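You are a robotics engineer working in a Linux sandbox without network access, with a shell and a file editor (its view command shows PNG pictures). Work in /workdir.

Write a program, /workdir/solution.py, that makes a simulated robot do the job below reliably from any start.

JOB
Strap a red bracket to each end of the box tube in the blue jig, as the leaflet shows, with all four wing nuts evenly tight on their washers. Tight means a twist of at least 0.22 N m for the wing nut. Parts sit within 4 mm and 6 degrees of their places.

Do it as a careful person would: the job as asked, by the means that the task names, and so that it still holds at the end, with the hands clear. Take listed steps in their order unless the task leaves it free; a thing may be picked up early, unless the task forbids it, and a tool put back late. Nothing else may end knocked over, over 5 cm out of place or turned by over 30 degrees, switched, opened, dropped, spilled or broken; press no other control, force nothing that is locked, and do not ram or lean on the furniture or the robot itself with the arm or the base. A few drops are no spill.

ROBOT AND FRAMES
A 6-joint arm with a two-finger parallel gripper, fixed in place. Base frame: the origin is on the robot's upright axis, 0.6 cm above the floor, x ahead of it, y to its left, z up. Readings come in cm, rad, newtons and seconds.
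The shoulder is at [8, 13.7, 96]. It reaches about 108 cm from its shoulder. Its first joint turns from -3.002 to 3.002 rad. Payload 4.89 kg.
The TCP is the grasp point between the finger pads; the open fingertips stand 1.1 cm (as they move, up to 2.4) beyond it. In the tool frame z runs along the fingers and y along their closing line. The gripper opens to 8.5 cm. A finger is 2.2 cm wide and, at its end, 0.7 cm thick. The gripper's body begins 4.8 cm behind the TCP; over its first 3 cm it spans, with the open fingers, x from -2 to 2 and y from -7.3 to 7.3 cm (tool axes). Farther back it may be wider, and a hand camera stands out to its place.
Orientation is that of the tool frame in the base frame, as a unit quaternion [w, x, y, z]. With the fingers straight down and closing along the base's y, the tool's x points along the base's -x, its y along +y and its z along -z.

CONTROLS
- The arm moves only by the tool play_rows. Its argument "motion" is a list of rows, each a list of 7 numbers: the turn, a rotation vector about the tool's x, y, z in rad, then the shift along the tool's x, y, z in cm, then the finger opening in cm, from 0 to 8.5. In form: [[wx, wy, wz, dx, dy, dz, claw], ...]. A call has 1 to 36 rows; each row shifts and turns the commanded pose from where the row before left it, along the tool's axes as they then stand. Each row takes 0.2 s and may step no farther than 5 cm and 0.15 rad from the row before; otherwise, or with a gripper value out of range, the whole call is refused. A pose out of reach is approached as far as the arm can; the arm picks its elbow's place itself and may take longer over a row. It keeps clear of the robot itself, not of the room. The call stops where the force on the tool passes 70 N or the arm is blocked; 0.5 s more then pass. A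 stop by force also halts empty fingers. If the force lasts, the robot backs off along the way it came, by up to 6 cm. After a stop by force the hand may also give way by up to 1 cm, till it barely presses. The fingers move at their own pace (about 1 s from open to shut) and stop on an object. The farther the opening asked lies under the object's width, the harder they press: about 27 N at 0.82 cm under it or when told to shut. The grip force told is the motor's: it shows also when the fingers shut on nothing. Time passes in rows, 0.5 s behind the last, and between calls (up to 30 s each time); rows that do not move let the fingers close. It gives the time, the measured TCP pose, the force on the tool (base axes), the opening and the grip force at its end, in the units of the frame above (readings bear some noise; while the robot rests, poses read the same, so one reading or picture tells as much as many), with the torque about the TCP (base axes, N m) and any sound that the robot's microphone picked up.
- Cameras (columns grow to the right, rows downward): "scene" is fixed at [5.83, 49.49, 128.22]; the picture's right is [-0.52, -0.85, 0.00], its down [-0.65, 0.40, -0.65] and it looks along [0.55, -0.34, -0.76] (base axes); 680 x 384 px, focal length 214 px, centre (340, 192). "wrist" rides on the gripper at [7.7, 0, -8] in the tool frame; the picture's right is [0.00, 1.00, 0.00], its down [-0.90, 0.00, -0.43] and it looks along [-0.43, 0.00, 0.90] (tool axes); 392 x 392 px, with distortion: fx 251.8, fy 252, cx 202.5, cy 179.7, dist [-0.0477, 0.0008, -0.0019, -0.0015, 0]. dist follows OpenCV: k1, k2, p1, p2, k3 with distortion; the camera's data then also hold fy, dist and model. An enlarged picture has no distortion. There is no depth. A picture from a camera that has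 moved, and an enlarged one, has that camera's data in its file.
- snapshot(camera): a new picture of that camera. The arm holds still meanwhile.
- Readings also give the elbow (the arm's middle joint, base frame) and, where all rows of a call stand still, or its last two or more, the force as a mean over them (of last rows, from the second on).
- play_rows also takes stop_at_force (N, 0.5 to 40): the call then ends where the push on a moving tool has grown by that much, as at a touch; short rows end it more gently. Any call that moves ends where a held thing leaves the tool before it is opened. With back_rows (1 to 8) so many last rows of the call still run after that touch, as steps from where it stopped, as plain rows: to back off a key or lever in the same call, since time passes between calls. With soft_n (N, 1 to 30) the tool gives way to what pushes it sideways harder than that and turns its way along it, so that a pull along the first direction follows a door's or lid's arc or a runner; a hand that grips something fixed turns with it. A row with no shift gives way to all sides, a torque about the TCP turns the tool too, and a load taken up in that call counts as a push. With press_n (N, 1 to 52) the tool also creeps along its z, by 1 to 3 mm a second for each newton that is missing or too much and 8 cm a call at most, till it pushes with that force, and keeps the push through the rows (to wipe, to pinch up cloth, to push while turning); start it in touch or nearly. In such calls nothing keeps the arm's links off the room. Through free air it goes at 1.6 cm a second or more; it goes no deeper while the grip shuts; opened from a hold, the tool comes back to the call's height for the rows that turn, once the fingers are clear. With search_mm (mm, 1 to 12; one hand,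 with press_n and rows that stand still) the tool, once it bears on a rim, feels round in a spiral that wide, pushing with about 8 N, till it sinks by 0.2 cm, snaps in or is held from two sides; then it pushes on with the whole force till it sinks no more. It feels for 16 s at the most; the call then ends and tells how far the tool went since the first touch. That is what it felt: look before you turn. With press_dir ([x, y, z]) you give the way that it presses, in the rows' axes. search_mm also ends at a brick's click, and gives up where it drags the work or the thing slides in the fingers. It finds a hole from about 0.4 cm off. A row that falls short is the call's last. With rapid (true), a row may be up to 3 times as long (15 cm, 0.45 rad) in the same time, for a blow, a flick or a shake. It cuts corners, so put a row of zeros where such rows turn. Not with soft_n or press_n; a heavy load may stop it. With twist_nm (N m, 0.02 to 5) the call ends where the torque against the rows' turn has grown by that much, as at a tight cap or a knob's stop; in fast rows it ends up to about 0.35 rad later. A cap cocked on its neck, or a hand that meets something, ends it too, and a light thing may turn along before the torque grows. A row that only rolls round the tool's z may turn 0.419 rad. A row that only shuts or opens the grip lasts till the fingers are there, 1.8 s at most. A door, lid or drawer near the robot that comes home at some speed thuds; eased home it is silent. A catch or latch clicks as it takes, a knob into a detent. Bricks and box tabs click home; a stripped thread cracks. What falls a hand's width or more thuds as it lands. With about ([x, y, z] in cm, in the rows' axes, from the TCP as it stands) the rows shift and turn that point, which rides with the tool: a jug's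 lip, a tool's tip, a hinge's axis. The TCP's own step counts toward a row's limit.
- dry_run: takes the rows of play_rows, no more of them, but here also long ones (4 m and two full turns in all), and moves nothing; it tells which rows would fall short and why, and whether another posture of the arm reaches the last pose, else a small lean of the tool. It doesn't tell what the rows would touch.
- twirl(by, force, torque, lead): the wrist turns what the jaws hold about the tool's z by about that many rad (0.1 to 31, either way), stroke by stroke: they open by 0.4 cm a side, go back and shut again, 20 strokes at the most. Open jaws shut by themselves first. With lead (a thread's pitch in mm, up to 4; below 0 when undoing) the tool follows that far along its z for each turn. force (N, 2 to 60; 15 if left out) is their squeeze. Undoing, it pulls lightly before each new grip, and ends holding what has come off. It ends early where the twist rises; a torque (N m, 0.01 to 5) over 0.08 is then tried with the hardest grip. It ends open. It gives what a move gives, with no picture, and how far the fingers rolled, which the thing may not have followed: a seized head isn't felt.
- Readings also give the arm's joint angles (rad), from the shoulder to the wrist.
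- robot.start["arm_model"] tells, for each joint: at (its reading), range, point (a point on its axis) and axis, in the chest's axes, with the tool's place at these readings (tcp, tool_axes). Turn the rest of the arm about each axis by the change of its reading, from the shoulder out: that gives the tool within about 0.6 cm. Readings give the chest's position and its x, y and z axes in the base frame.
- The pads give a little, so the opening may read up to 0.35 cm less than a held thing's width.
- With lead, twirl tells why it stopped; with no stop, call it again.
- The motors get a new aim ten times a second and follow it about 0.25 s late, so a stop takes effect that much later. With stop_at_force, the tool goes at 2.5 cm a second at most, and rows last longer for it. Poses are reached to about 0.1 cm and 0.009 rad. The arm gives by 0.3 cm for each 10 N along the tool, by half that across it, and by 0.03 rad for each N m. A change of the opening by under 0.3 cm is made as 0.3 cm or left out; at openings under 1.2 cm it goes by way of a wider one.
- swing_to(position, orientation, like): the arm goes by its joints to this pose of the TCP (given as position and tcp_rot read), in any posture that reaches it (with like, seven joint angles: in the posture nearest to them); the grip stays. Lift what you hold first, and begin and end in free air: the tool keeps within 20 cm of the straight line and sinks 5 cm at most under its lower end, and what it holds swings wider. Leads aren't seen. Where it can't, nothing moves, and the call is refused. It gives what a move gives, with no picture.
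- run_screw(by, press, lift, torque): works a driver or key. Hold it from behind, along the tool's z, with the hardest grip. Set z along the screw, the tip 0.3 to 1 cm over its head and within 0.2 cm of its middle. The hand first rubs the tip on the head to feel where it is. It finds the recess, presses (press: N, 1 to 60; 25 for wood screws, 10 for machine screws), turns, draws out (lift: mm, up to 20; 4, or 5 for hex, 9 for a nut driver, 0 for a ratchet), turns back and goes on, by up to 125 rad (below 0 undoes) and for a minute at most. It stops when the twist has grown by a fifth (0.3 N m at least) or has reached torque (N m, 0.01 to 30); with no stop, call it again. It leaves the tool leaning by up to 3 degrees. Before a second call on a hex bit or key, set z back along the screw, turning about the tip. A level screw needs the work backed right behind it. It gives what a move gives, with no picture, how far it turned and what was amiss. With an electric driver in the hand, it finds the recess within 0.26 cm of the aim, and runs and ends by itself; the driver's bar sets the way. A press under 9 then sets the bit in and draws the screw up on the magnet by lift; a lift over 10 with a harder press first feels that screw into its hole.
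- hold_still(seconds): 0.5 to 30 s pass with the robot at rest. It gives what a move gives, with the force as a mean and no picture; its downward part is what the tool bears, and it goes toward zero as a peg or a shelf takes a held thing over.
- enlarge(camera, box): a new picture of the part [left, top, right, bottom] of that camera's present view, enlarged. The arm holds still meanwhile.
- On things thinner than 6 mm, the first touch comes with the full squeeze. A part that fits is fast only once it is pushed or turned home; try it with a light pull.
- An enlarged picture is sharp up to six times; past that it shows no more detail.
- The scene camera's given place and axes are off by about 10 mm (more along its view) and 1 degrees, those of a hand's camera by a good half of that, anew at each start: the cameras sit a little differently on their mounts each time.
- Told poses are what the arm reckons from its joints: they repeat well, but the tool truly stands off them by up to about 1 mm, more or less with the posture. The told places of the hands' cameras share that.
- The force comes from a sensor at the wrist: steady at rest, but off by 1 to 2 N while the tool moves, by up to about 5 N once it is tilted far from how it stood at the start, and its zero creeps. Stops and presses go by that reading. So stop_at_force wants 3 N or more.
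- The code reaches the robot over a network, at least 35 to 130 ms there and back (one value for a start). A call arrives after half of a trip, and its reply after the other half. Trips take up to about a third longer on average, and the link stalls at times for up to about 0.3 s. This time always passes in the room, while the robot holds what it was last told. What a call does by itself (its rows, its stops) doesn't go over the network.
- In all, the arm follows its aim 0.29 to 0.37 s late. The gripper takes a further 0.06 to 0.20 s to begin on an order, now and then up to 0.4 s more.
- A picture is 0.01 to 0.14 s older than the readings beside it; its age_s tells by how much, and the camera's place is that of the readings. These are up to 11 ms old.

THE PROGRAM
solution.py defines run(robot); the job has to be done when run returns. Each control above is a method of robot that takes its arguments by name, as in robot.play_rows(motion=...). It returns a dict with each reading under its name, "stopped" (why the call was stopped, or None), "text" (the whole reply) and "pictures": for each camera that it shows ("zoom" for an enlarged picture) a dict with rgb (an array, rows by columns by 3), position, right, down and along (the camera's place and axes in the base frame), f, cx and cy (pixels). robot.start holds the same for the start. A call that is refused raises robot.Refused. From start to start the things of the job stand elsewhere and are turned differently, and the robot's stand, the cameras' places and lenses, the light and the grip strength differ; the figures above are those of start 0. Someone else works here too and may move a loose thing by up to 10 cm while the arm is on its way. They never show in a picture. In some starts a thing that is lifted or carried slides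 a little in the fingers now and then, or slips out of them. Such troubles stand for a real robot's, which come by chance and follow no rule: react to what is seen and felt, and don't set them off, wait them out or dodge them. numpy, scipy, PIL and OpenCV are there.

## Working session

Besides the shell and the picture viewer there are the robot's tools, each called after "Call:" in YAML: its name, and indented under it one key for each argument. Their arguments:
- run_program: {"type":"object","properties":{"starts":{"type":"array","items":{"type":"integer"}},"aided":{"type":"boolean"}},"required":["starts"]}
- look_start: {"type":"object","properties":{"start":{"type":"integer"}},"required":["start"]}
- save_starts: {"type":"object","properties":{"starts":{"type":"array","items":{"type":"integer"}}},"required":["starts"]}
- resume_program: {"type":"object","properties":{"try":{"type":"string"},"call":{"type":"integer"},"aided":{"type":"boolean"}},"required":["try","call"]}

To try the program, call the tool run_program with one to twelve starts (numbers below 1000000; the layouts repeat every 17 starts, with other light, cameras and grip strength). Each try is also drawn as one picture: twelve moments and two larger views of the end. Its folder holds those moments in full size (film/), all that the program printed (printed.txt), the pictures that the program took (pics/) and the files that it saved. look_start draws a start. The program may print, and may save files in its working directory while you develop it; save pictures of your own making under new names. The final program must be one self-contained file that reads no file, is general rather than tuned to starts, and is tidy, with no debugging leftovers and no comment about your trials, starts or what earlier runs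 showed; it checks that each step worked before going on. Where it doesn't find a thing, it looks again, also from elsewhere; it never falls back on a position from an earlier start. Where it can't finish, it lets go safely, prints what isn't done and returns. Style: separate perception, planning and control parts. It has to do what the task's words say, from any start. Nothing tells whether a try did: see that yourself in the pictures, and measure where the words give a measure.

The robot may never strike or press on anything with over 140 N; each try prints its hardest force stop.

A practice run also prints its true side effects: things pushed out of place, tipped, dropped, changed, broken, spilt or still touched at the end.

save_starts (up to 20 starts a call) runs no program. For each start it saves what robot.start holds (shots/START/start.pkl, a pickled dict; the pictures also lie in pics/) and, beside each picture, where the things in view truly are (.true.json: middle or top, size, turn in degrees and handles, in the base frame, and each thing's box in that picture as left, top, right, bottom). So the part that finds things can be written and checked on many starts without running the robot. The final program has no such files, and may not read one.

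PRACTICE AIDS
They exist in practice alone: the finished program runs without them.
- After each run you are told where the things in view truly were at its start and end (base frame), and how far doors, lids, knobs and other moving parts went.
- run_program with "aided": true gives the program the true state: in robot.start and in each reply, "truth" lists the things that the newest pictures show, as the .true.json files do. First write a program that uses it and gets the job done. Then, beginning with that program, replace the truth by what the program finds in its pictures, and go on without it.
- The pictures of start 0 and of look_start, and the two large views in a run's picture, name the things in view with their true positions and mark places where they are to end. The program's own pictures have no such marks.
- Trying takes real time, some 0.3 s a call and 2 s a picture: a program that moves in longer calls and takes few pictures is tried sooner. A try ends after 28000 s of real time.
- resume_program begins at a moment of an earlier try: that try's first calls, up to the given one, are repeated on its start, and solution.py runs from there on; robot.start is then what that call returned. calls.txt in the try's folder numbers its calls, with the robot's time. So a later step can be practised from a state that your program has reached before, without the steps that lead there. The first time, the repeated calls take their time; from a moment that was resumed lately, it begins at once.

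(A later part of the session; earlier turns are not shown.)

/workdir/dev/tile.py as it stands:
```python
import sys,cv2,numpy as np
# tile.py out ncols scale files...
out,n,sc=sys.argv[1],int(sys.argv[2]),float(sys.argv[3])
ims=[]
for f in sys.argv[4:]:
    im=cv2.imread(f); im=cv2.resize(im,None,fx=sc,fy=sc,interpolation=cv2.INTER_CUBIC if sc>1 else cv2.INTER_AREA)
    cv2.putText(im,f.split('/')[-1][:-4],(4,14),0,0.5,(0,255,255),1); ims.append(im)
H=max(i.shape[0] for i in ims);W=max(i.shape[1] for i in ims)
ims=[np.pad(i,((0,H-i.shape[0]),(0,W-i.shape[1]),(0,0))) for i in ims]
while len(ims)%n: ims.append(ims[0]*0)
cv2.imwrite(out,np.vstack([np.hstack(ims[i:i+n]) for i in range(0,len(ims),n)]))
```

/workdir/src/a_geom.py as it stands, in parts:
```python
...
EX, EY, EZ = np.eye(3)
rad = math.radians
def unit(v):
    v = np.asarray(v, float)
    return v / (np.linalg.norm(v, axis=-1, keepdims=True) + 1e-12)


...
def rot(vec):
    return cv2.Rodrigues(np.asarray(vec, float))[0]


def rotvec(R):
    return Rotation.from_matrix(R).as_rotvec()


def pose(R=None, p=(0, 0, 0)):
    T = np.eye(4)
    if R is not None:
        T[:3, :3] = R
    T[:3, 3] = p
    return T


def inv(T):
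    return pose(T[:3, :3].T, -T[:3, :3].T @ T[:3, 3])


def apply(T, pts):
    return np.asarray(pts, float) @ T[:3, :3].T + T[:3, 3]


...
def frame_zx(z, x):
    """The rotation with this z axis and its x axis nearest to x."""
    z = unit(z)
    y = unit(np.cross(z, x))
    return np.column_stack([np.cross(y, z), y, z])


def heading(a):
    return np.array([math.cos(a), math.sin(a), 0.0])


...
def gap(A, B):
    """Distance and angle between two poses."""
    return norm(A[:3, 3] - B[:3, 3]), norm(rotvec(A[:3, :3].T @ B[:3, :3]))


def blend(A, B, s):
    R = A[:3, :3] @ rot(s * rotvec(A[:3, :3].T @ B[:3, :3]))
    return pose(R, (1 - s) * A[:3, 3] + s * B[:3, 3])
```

View /workdir/v/a.png

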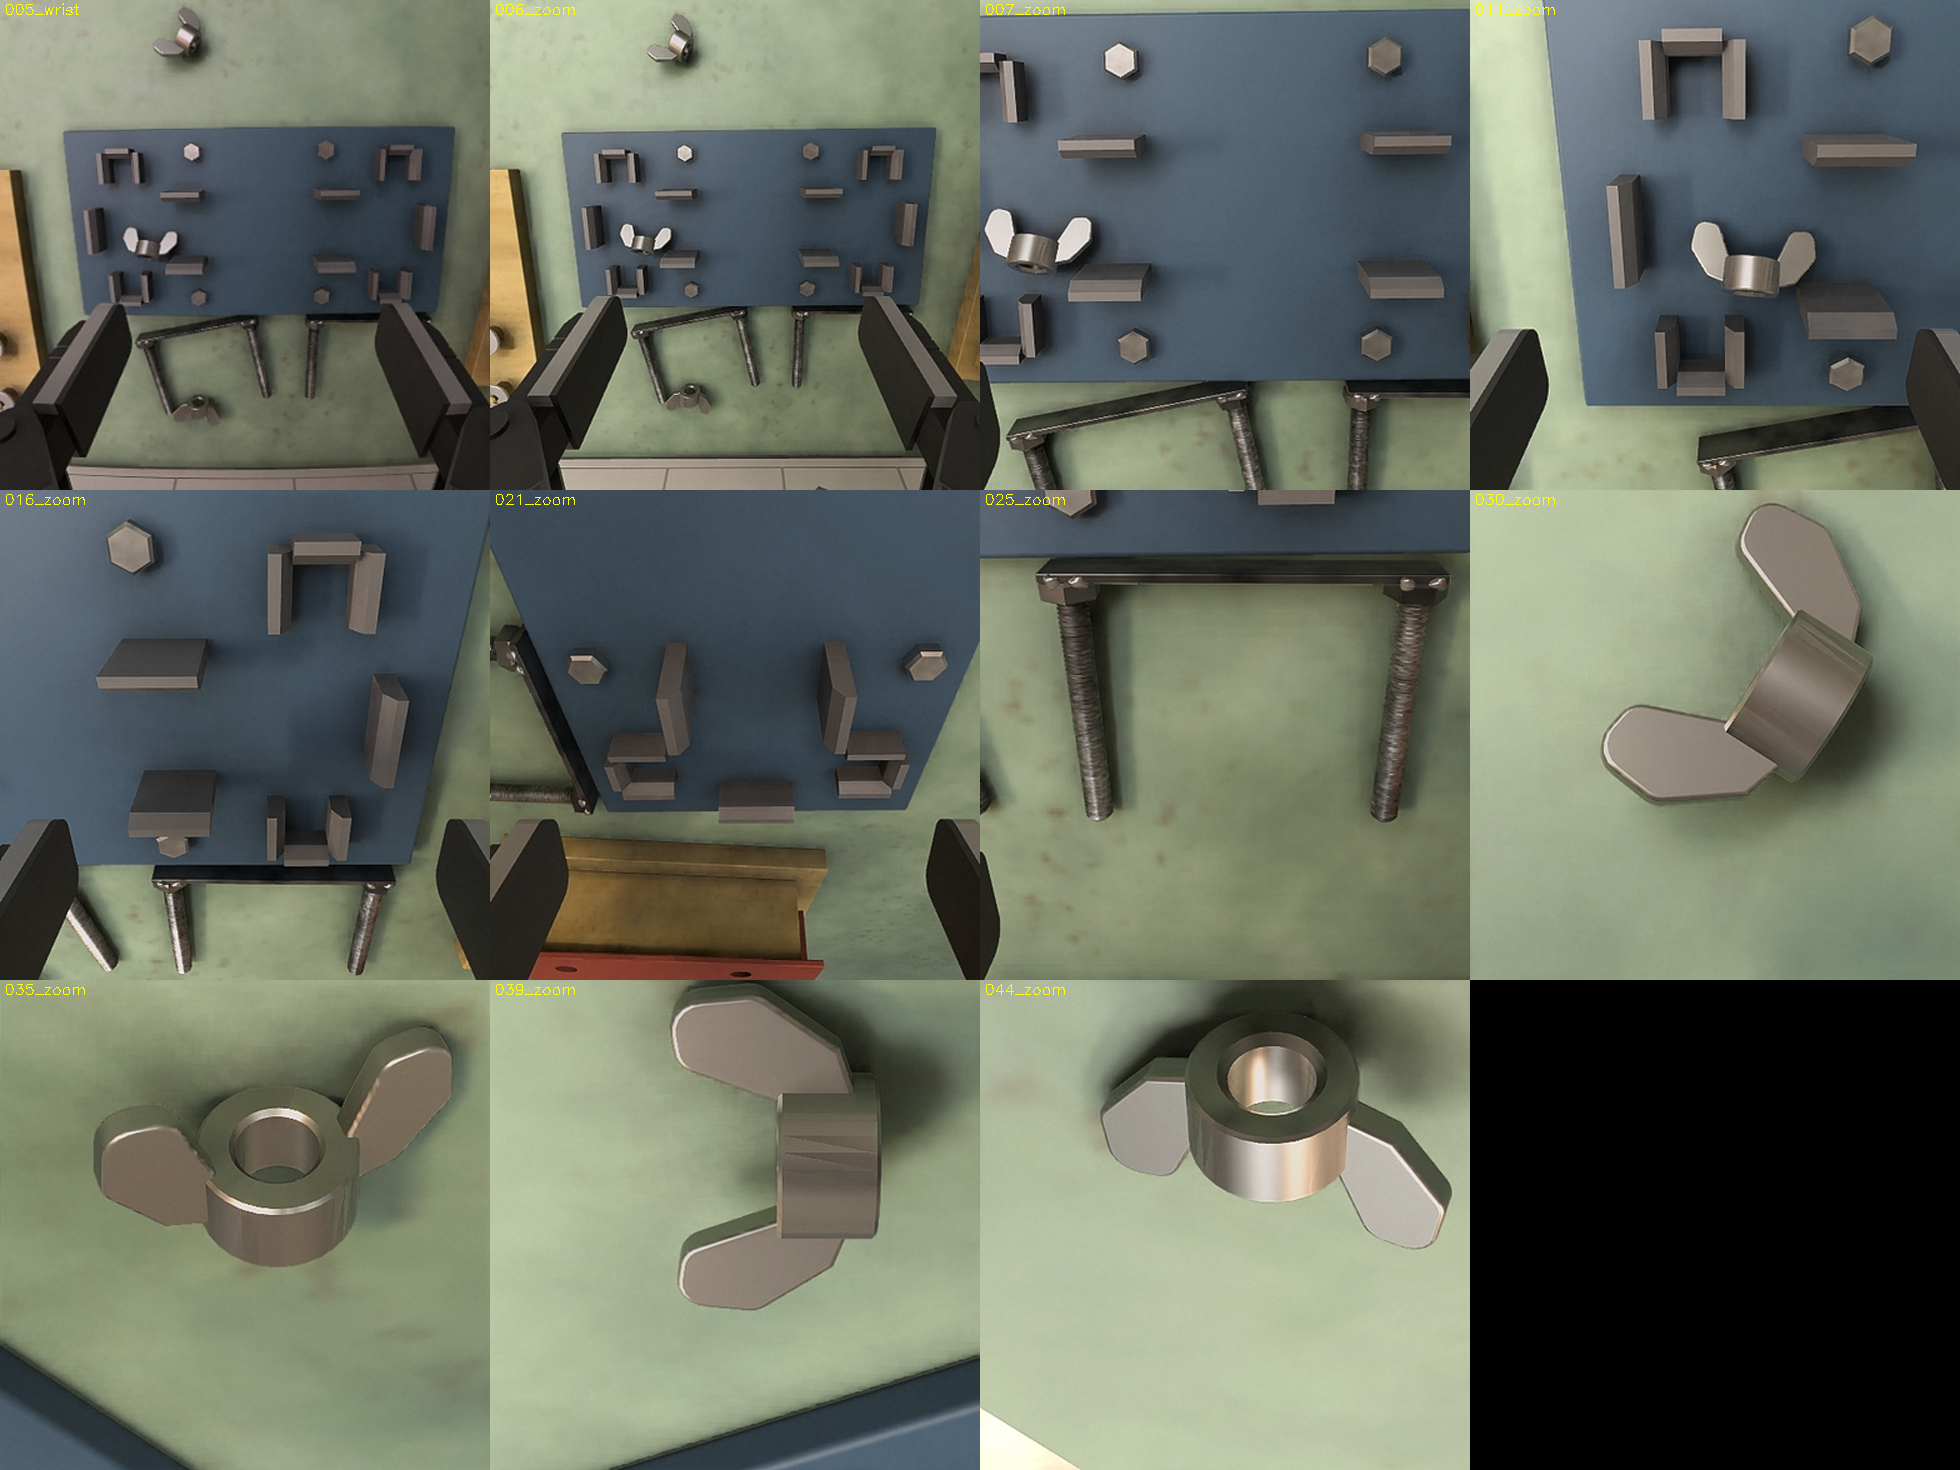

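```bash
cd /workdir
cat > dev/xbase.py <<'E'
import time,pickle,os
def tpose(r):
    w,x,y,z=r['tcp_rot']; return pose(Rotation.from_quat([x,y,z,w]).as_matrix(),r['position'])
XC=pose(np.column_stack([[0,1,0],unit([-0.9037,0,-0.4282]),unit([-0.4282,0,0.9037])]),[7.7,0,-8])
class A:
    def __init__(s,robot): s.robot=robot; s.r=robot.start; s.T=tpose(s.r); s.open=8.5; s.log=[]
    def rows(s,rows,**kw):
        s.r=s.robot.play_rows(motion=[[float(v) for v in r] for r in rows],**kw); s.T=tpose(s.r); return s.r
    def move(s,T,step=3,astep=0.13,**kw):
        d,a=gap(s.T,T); n=max(1,int(np.ceil(max(d/step,a/astep))))
        P=[blend(s.T,T,i/n) for i in range(n+1)]
        rows=[]
        for a_,b in zip(P,P[1:]):
            D=inv(a_)@b; rows.append([*rotvec(D[:3,:3]),*D[:3,3],s.open])
        for i in range(0,n,36): s.rows(rows[i:i+36],**kw)
        if s.r['stopped']: print(s.r['stopped'])
        return s.r
    def grip(s,o):
        s.open=o; return s.rows([[0]*6+[o]]*3)
    def view(s,pt,az,el,dist,zooms=(1.1,),tag=''):
        d=heading(az)*math.cos(el)-EZ*math.sin(el)
        C=pose(frame_zx(d,-np.cross(heading(az),EZ)),np.array(pt)-d*dist)
        s.move(C@inv(XC)); s.r=s.robot.hold_still(seconds=0.5)
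        for z in zooms: s.pic(z,tag=tag)
    def pic(s,z,c=(196,196),tag=''):
        h=196/z
        p=s.robot.enlarge(camera='wrist',box=[c[0]-h,c[1]-h,c[0]+h,c[1]+h])
        s.log.append((tag,{k:v for k,v in s.r.items() if k!='pictures'},dict(p['pictures']['zoom'])))
    def scene(s,pt,half,tag=''):
        c=s.robot.start['pictures']['scene']; d=np.array(pt)-c['position']; z=d@c['along']
        u=c['cx']+c['f']*(d@c['right'])/z; v=c['cy']+c['f']*(d@c['down'])/z; h=half*c['f']/z
        p=s.robot.enlarge(camera='scene',box=[float(x) for x in (max(0,u-h),max(0,v-h),min(680,u+h),min(384,v+h))])
        s.log.append((tag,{k:v for k,v in s.r.items() if k!='pictures'},dict(p['pictures']['zoom'])))
    def save(s): pickle.dump(s.log,open('log.pkl','wb'))
E
cat > dev/x2.py <<'E'
def run(robot):
    a=A(robot)
    c=robot.start['pictures']['scene']
    P=np.array([52,38,100.])
    d=unit(P+[0,0,10]-c['position'])
    T0=pose(frame_zx(-EZ,-heading(0.5)),P)
    a.move(T0)
    def pr(t): print(t,a.r['position'],a.r['tcp_rot'],a.r['wrist_force'],a.r['torque'],a.r['opening'],a.r['finger_force'],a.r['time_s'])
    pr('start')
    for i in range(3): a.rows([[0]*6+[8.5]]); pr('zero')
    for i in range(6): a.rows([[0,0,0,0.02,0,0,8.5]]); pr('+.02')
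    for i in range(6): a.rows([[0,0,0,-0.02,0,0,8.5]]); pr('-.02')
    for i in range(3): a.rows([[0,0,0,0,0,0.03,8.5]]); pr('z.03')
    z=unit(np.cross(np.cross(d,-EZ),d))
    z=unit(z-0.6*EZ)
    for k in range(3):
        T=pose(frame_zx(z,-d),P)@pose(rot(EZ*[0,1.5708,-1.0][k]))
        a.move(T); a.r=robot.hold_still(seconds=0.5)
        a.scene(apply(T,[0,0,-7]),13,'hand')
        a.scene(apply(T,[0,0,-20]),22,'arm')
    T=pose(frame_zx(z,-d),P); a.move(T)
    for o in (4,0):
        a.grip(o); a.scene(apply(T,[0,0,-4]),9,'hand'); pr('grip')
    a.move(pose(T0[:3,:3],[52,30,82]))
    for o in (0,1,2.4,3.8,6,8.5):
        a.grip(o); a.r=robot.hold_still(seconds=0.5); pr('grip'); a.pic(1.07,tag='fing'); a.pic(2,(196,285),tag='fing')
    a.move(T0)
    y=rad(35)
    for az,el in ((0,70),(-70,45),(70,50),(0,35)):
        a.view([47.5,50.5,77],y+rad(az),rad(el),26,(1.7,),'br')
    for az,el in ((0,70),(60,45)):
        a.view([46,76.5,77],y+rad(az),rad(el),28,(1.4,),'tube')
    a.move(T0)
    for az,el in ((0,75),(-50,45),(0,35)):
        a.view([78,15,76],y+rad(az),rad(el),27,(1.5,3.5),'peg')
    a.move(T0)
    a.view([76,55,88],y,rad(35),38,(1.2,),'leaf')
    a.view([80,0,83],y-rad(60),rad(40),40,(1.2,),'rack')
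    a.save()
E
cat src/a_geom.py dev/xbase.py dev/x2.py > solution.py
```

```text
(no output)
```

Call:
run_program:
  starts: [13]
  aided: true

```text
start 13: the program ran to its end; ended at 106 s after 100 calls; force stops 0; side effects: none; picture: runs/006_start13/film.png
truly, at the start (base frame, cm): box tube middle [46.0, 76.5, 77.2], turned 9.0 degrees; black bolt strap middle [63.9, 55.1, 74.8], turned -52.0 degrees; red angle bracket middle [44.1, 52.2, 78.0], turned -116.0 degrees; large washer middle [76.8, 18.0, 76.5], turned -145.0 degrees; large washer middle [80.2, 13.1, 76.5], turned -145.0 degrees; black bolt strap middle [78.4, 35.2, 74.8], turned -59.0 degrees; red angle bracket middle [50.9, 48.9, 78.0], turned -116.0 degrees; large washer middle [80.9, 20.8, 76.5], turned -145.0 degrees; large washer middle [84.3, 15.9, 76.5], turned -145.0 degrees; wing nut middle [75.2, 4.0, 75.3], turned -99.0 degrees; wing nut middle [89.4, 27.0, 75.1], turned 34.0 degrees; wing nut middle [80.0, 36.5, 75.1], turned 66.0 degrees; wing nut middle [66.5, 20.7, 75.6], turned 76.0 degrees; square picket middle [76.5, -3.1, 84.9], turned -56.0 degrees; square picket middle [80.2, -0.6, 84.9], turned -56.0 degrees; peg board middle [76.5, 14.1, 75.5], turned -55.0 degrees
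truly, at the end (base frame, cm): box tube middle [46.0, 76.5, 77.2], turned 9.0 degrees; black bolt strap middle [63.9, 55.1, 74.8], turned -52.0 degrees; red angle bracket middle [44.1, 52.2, 78.0], turned -116.0 degrees; large washer middle [76.8, 18.0, 76.5], turned -145.0 degrees; large washer middle [80.2, 13.1, 76.5], turned -145.0 degrees; black bolt strap middle [78.4, 35.2, 74.8], turned -59.0 degrees; red angle bracket middle [50.9, 48.9, 78.0], turned -116.0 degrees; large washer middle [80.9, 20.8, 76.5], turned -145.0 degrees; large washer middle [84.3, 15.9, 76.5], turned -145.0 degrees; wing nut middle [75.2, 4.0, 75.3], turned -99.0 degrees; wing nut middle [89.4, 27.0, 75.1], turned 34.0 degrees; wing nut middle [80.0, 36.5, 75.1], turned 66.0 degrees; wing nut middle [66.5, 20.7, 75.6], turned 76.0 degrees; square picket middle [76.5, -3.1, 84.9], turned -56.0 degrees; square picket middle [80.2, -0.6, 84.9], turned -56.0 degrees; square picket middle [83.9, 2.0, 84.9], turned -56.0 degrees
245, 0.969, 0.0] [0.4, -0.1, -0.5] [0.0, 0.05, 0.01] 8.53 0.2 5.0
+.02 [51.99, 37.99, 100.02] [0.002, -0.245, 0.969, 0.0] [0.4, -0.2, -0.1] [0.02, 0.05, 0.0] 8.53 0.1 5.8
+.02 [51.99, 37.99, 100.02] [0.002, -0.245, 0.969, 0.0] [0.1, -0.6, 0.0] [0.06, 0.01, 0.0] 8.53 0.2 6.7
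+.02 [51.99, 37.99, 100.02] [0.002, -0.245, 0.969, 0.0] [0.5, 0.0, -0.1] [-0.02, 0.07, 0.0] 8.53 0.0 7.5
+.02 [51.99, 37.99, 100.02] [0.002, -0.245, 0.969, 0.0] [0.4, 0.0, 0.1] [-0.01, 0.05, 0.0] 8.53 0.1 8.4
+.02 [51.99, 37.99, 100.02] [0.002, -0.245, 0.969, 0.0] [0.0, -0.2, -0.1] [0.01, -0.01, 0.0] 8.53 0.0 9.2
+.02 [51.85, 37.94, 100.02] [0.002, -0.245, 0.969, 0.0] [0.2, -0.5, -0.1] [0.07, 0.06, 0.0] 8.53 0.1 10.1
-.02 [51.86, 37.94, 100.02] [0.002, -0.245, 0.969, 0.0] [0.0, -0.1, -0.2] [0.0, 0.01, 0.01] 8.53 0.0 10.9
-.02 [51.97, 37.97, 100.05] [0.002, -0.245, 0.969, 0.0] [-0.3, -0.3, 0.0] [-0.01, -0.04, 0.01] 8.53 0.1 11.8
-.02 [51.96, 37.97, 100.04] [0.002, -0.245, 0.969, 0.0] [-0.1, -0.3, -0.1] [0.01, -0.01, 0.0] 8.53 0.0 12.6
-.02 [51.97, 37.97, 100.03] [0.002, -0.245, 0.969, 0.0] [-0.3, -0.3, 0.1] [0.02, -0.04, 0.01] 8.53 0.1 13.5
-.02 [51.97, 37.97, 100.03] [0.002, -0.245, 0.969, 0.0] [-0.1, -0.4, -0.2] [0.03, -0.01, 0.0] 8.53 0.0 14.3
-.02 [51.97, 37.97, 100.03] [0.002, -0.245, 0.969, 0.0] [-0.1, -0.3, 0.4] [0.02, 0.0, 0.01] 8.53 0.1 15.2
z.03 [51.97, 37.97, 100.03] [0.002, -0.245, 0.969, 0.0] [0.0, 0.0, 0.1] [-0.02, 0.01, 0.0] 8.53 0.1 16.0
z.03 [51.97, 37.97, 100.03] [0.002, -0.245, 0.969, 0.0] [0.1, -0.3, 0.1] [0.0, 0.01, 0.0] 8.53 0.0 16.9
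z.03 [51.98, 38.01, 99.93] [0.002, -0.245, 0.969, 0.0] [-0.2, -0.7, 0.1] [0.06, -0.02, 0.0] 8.53 0.1 17.7
grip [52.02, 38.0, 99.93] [-0.259, 0.181, 0.948, 0.047] [0.8, -0.2, -1.8] [0.03, 0.22, 0.01] 4.08 0.1 35.7
grip [52.02, 38.0, 99.93] [-0.259, 0.181, 0.948, 0.047] [1.1, 0.3, -1.4] [-0.04, 0.25, 0.05] 0.0 57.5 37.6
grip [52.06, 30.05, 82.0] [0.001, -0.247, 0.969, 0.0] [0.2, 0.2, -0.2] [-0.04, 0.04, 0.02] 0.0 56.9 42.2
grip [52.05, 30.05, 82.0] [0.001, -0.247, 0.969, 0.0] [0.4, 0.0, -0.1] [-0.02, 0.06, 0.03] 0.99 0.0 44.9
grip [52.05, 30.05, 82.0] [0.001, -0.247, 0.969, 0.0] [-0.2, 0.1, -0.2] [-0.03, -0.01, 0.02] 2.39 0.0 47.9
grip [52.05, 30.05, 82.0] [0.001, -0.247, 0.969, 0.0] [0.3, 0.3, -0.2] [-0.06, 0.05, 0.03] 3.8 0.3 50.7
grip [52.05, 30.05, 82.0] [0.001, -0.247, 0.969, 0.0] [0.2, 0.3, -0.2] [-0.07, 0.03, 0.02] 6.01 0.0 53.5
grip [52.05, 30.05, 82.0] [0.001, -0.247, 0.969, 0.0] [0.1, 0.5, 0.0] [-0.09, 0.04, 0.03] 8.48 0.1 56.3
```

Call:
save_starts:
  starts: [17,18,19,20,21,22,23,24,25,26,27,28,29,30,31,32,33,34,35,36]

```text
shots/17: start.pkl, pics/000_scene.true.json, pics/000_wrist.true.json
shots/18: start.pkl, pics/000_scene.true.json, pics/000_wrist.true.json
shots/19: start.pkl, pics/000_scene.true.json, pics/000_wrist.true.json
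shots/20: start.pkl, pics/000_scene.true.json, pics/000_wrist.true.json
shots/21: start.pkl, pics/000_scene.true.json, pics/000_wrist.true.json
shots/22: start.pkl, pics/000_scene.true.json, pics/000_wrist.true.json
shots/23: start.pkl, pics/000_scene.true.json, pics/000_wrist.true.json
shots/24: start.pkl, pics/000_scene.true.json, pics/000_wrist.true.json
shots/25: start.pkl, pics/000_scene.true.json, pics/000_wrist.true.json
shots/26: start.pkl, pics/000_scene.true.json, pics/000_wrist.true.json
shots/27: start.pkl, pics/000_scene.true.json, pics/000_wrist.true.json
shots/28: start.pkl, pics/000_scene.true.json, pics/000_wrist.true.json
shots/29: start.pkl, pics/000_scene.true.json, pics/000_wrist.true.json
shots/30: start.pkl, pics/000_scene.true.json, pics/000_wrist.true.json
shots/31: start.pkl, pics/000_scene.true.json, pics/000_wrist.true.json
shots/32: start.pkl, pics/000_scene.true.json, pics/000_wrist.true.json
shots/33: start.pkl, pics/000_scene.true.json, pics/000_wrist.true.json
shots/34: start.pkl, pics/000_scene.true.json, pics/000_wrist.true.json
shots/35: start.pkl, pics/000_scene.true.json, pics/000_wrist.true.json
shots/36: start.pkl, pics/000_scene.true.json, pics/000_wrist.true.json
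```

```bash
cd /workdir; head -4 runs/006_start13/printed.txt; cat > dev/showlog.py <<'E'
import sys,cv2,numpy as np,pickle
# showlog.py log out ncols scale tags...
log=pickle.load(open(sys.argv[1],'rb')); out,n,sc=sys.argv[2],int(sys.argv[3]),float(sys.argv[4]); tags=sys.argv[5:]
ims=[]
for i,(tag,r,p) in enumerate(log):
    if tags and tag not in tags and str(i) not in tags: continue
    im=p['rgb'][:,:,::-1]
    if im.shape[1]>400: im=im[:,144:536]
    im=cv2.resize(im,None,fx=sc,fy=sc,interpolation=cv2.INTER_CUBIC if sc>1 else cv2.INTER_AREA)
    cv2.putText(im,f"{i} {tag} f={p['f']:.0f}",(4,14),0,0.5,(0,255,255),1); ims.append(im)
H=max(i.shape[0] for i in ims);W=max(i.shape[1] for i in ims)
ims=[np.pad(i,((0,H-i.shape[0]),(0,W-i.shape[1]),(0,0))) for i in ims]
while len(ims)%n: ims.append(ims[0]*0)
cv2.imwrite(out,np.vstack([np.hstack(ims[i:i+n]) for i in range(0,len(ims),n)]))
E
python3 dev/showlog.py runs/006_start13/log.pkl v/a.png 4 1.0 hand arm 8 9 14 18;python3 dev/showlog.py runs/006_start13/log.pkl v/b.png 5 1.0 br tube peg leaf rack
python3 - <<'E'
import pickle,json,numpy as np
exec(open('src/a_geom.py').read()); exec(open('dev/xbase.py').read())
for s in (0,17,34,3,20,2,19,36):
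    d=pickle.load(open(f'shots/{s}/start.pkl','rb'));w=d['pictures']['wrist'];c=d['pictures']['scene']
    X=inv(tpose(d))@pose(np.column_stack([w['right'],w['down'],w['along']]),w['position'])
    print(s,d['position'],c['position'],c['f'],X[:3,3].round(2),X[:3,2].round(3),w['f'],w['cx'],[t['centre'] for t in json.load(open(f'shots/{s}/pics/000_scene.true.json'))['things'] if 'nut' in t['name']][:2])
E
```

```text
start [51.99, 38.05, 100.03] [0.001, -0.246, 0.969, -0.002] [-0.4, -0.6, -0.5] [0.08, -0.06, -0.01] 8.53 0.1 2.4
zero [51.99, 37.99, 100.02] [0.002, -0.245, 0.969, 0.0] [0.2, -0.1, 0.0] [0.0, 0.04, 0.0] 8.53 0.0 3.3
zero [51.99, 37.99, 100.02] [0.002, -0.245, 0.969, 0.0] [0.1, -0.1, -0.2] [0.0, 0.02, 0.0] 8.53 0.1 4.1
zero [51.99, 37.99, 100.02] [0.002, -0.245, 0.969, 0.0] [0.4, -0.1, -0.5] [0.0, 0.05, 0.01] 8.53 0.2 5.0
0 [55.72, 6.37, 98.88] [  5.83  49.49 128.22] 213.9 [ 7.71 -0.03 -7.89] [-0.43  -0.001  0.903] 251.8 202.5 [[80.6, 54.5, 74.4], [79.9, 47.2, 74.4]]
17 [54.81, 1.12, 100.3] [  5.97  50.29 144.25] 219.1 [ 7.7  -0.04 -7.9 ] [-0.43   0.001  0.903] 251.8 202.5 [[69.2, 38.6, 74.8]]
34 [20.2, 38.13, 103.15] [ 39.67  64.59 143.96] 249.7 [ 7.71  0.   -7.89] [-0.43  -0.002  0.903] 251.8 202.5 [[80.1, 54.7, 74.4], [85.0, 51.6, 74.2]]
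3 [24.31, 52.06, 102.39] [ 40.11  50.27 145.  ] 310.6 [ 7.74 -0.02 -7.9 ] [-0.43  -0.     0.903] 251.8 202.5 [[73.1, 20.0, 75.6], [53.5, 35.6, 75.6]]
20 [58.75, 7.73, 99.9] [ 40.    64.53 145.04] 205.9 [ 7.72 -0.02 -7.91] [-0.428  0.     0.904] 251.8 202.5 [[73.0, 20.0, 75.6], [53.6, 35.6, 75.6]]
2 [45.68, 44.54, 103.06] [  5.12 -48.85 145.1 ] 252.3 [ 7.74 -0.03 -7.9 ] [-0.428  0.     0.904] 251.8 202.5 [[62.6, 24.8, 75.2], [94.8, 38.8, 75.2]]
19 [51.59, 3.43, 99.01] [  5.98  49.7  128.77] 264.6 [ 7.71 -0.03 -7.9 ] [-0.43   0.002  0.903] 251.8 202.5 [[62.9, 24.7, 75.2], [72.3, 20.0, 75.2]]
36 [7.68, 60.4, 105.54] [ 22.   -48.87 145.05] 275.4 [ 7.72 -0.03 -7.92] [-0.431  0.     0.902] 251.8 202.5 [[62.6, 24.8, 75.2], [72.3, 19.9, 75.2]]
```

View /workdir/v/a.png

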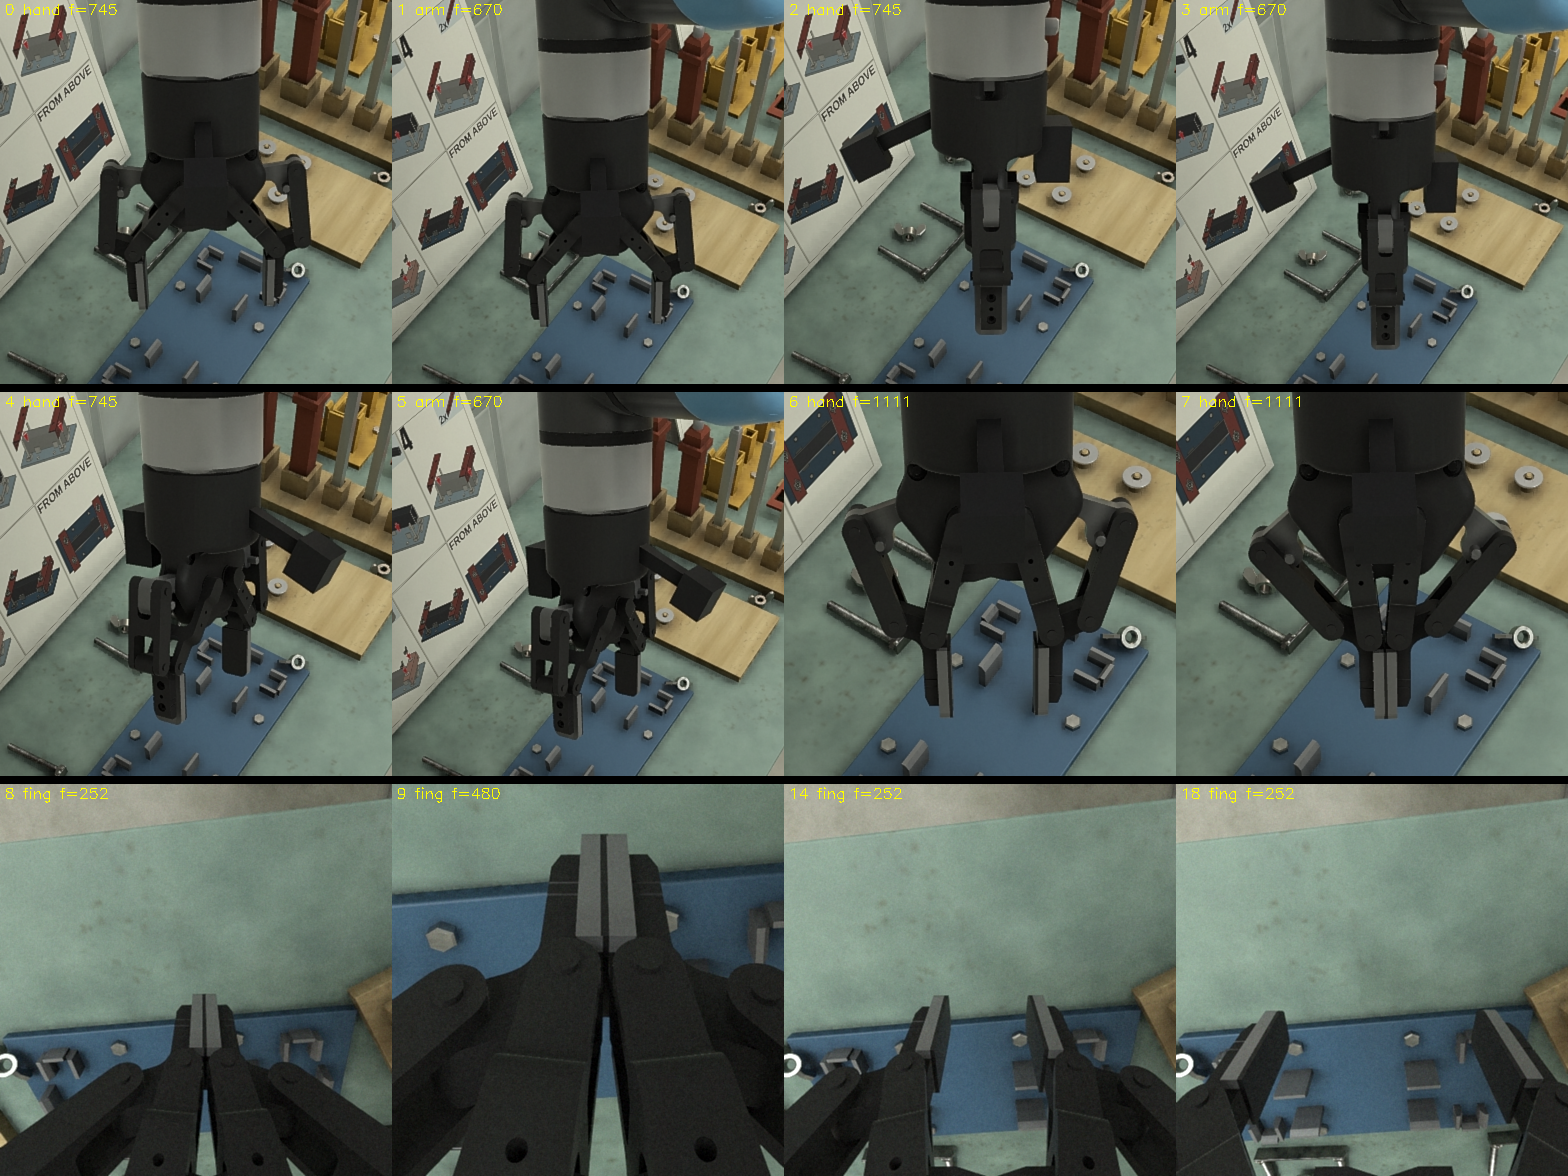

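View /workdir/v/b.png

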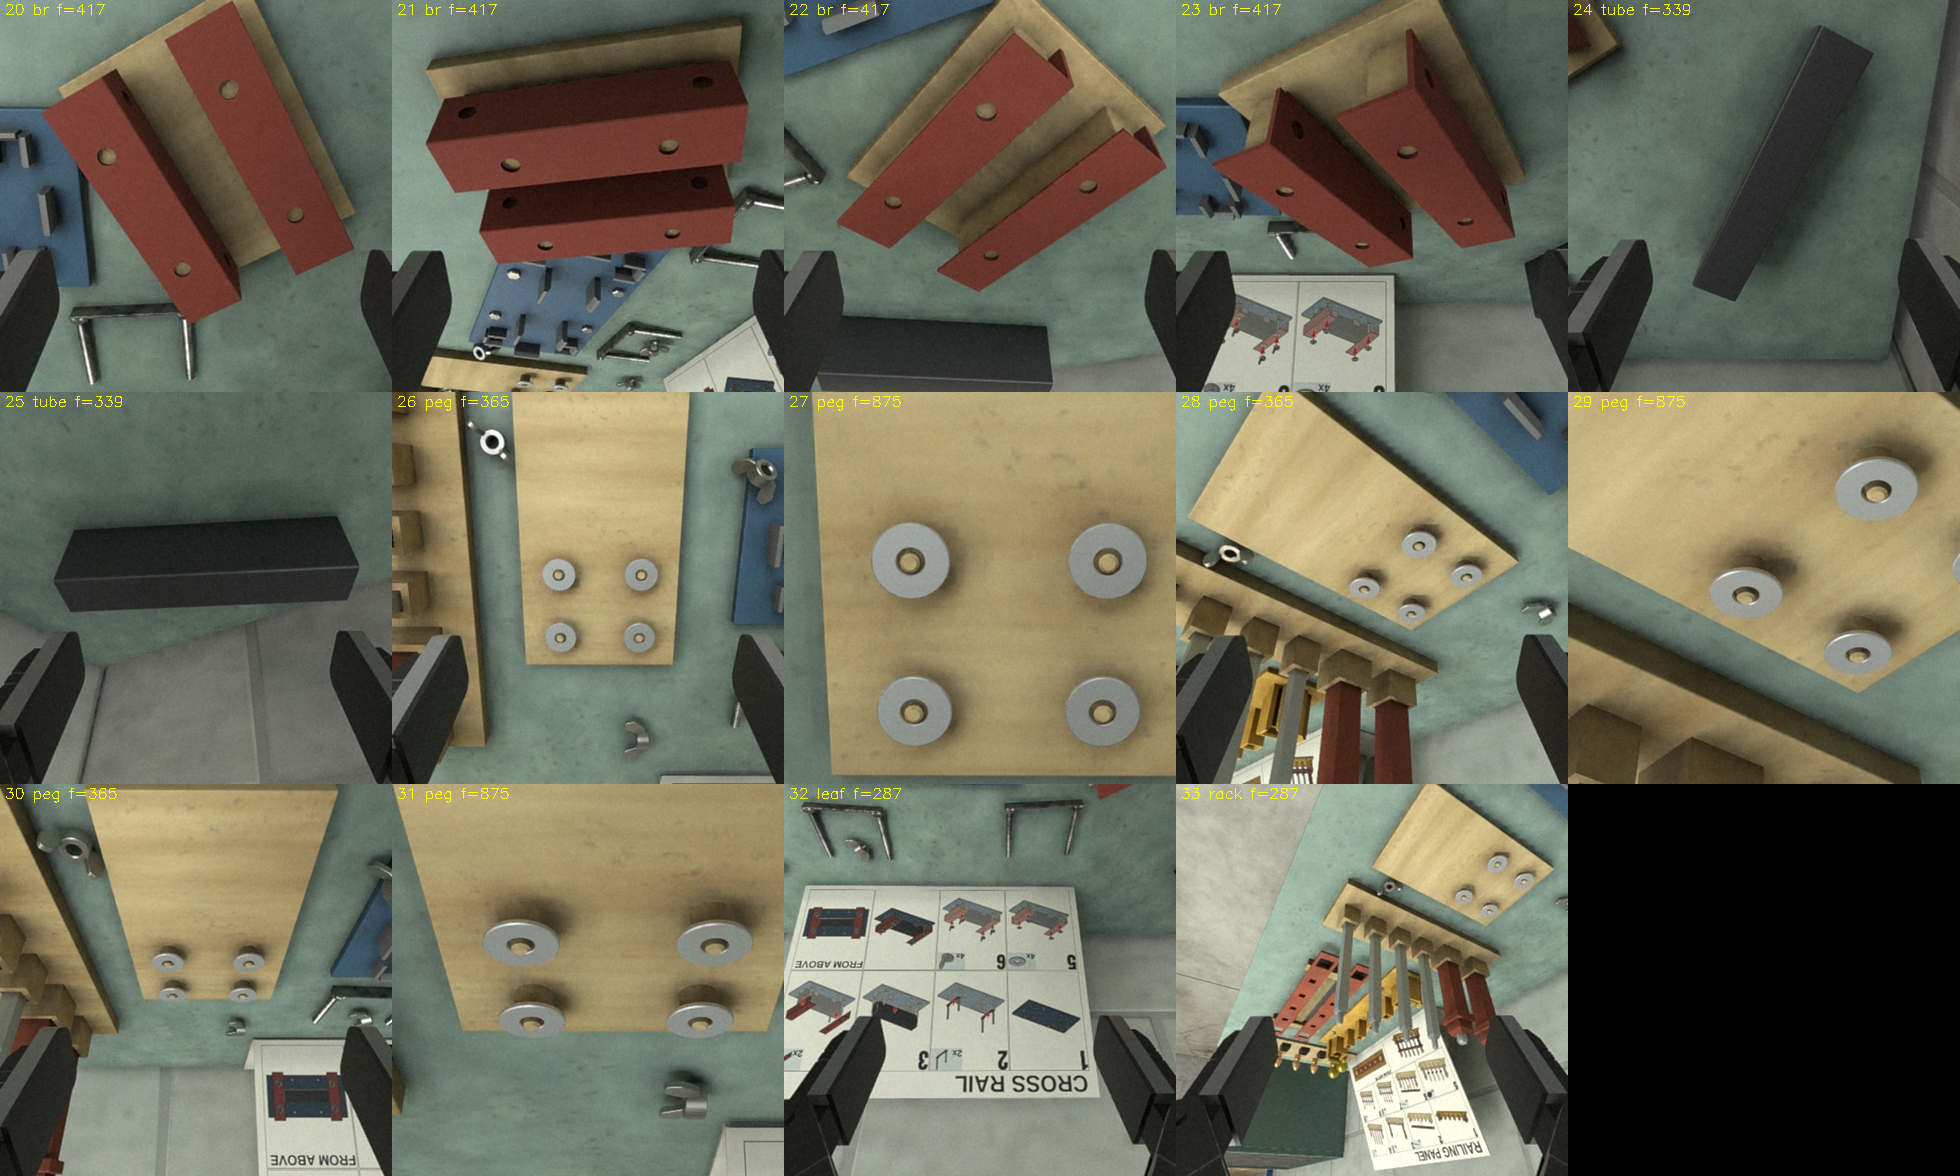

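```bash
cd /workdir
cat > /tmp/o.py <<'E'
import pickle
exec(open('src/a_geom.py').read())
log=pickle.load(open('runs/005_start3/log.pkl','rb'))
log=[('v',r,p) for r,p in log if 'dist' not in p]
pickle.dump(log,open('dev/log3.pkl','wb'))
def ortho(p,F,xs,ys,s):
    C=pose(np.column_stack([p['right'],p['down'],p['along']]),p['position'])
    X,Y=np.meshgrid(np.arange(xs[0],xs[1],1/s),np.arange(ys[1],ys[0],-1/s))
    P=apply(inv(C)@F,np.stack([X,Y,0*X],-1))
    im=cv2.remap(p['rgb'][:,:,::-1].copy(),(P[...,0]/P[...,2]*p['f']+p['cx']-.5).astype('f4'),(P[...,1]/P[...,2]*p['f']+p['cy']-.5).astype('f4'),cv2.INTER_CUBIC)
    o=im.copy()
    for x in range(int(xs[0]),int(xs[1])+1):
        u=int((x-xs[0])*s); cv2.line(o,(u,0),(u,9999),(0,255,255),1); cv2.putText(im,str(x),(u,10),0,.4,(0,0,255))
    for y in range(int(ys[0]),int(ys[1])+1):
        v=int((ys[1]-y)*s); cv2.line(o,(0,v),(9999,v),(0,255,255),1); cv2.putText(im,str(y),(0,v),0,.4,(0,0,255))
    return cv2.addWeighted(im,.8,o,.2,0)
J=pose(rot(EZ*rad(-39)),[58,48.5,75.4])
cv2.imwrite('v/a.png',ortho(log[0][2],J,(-16,16),(-9,18),40))
E
python3 /tmp/o.py
```

```text
(no output)
```

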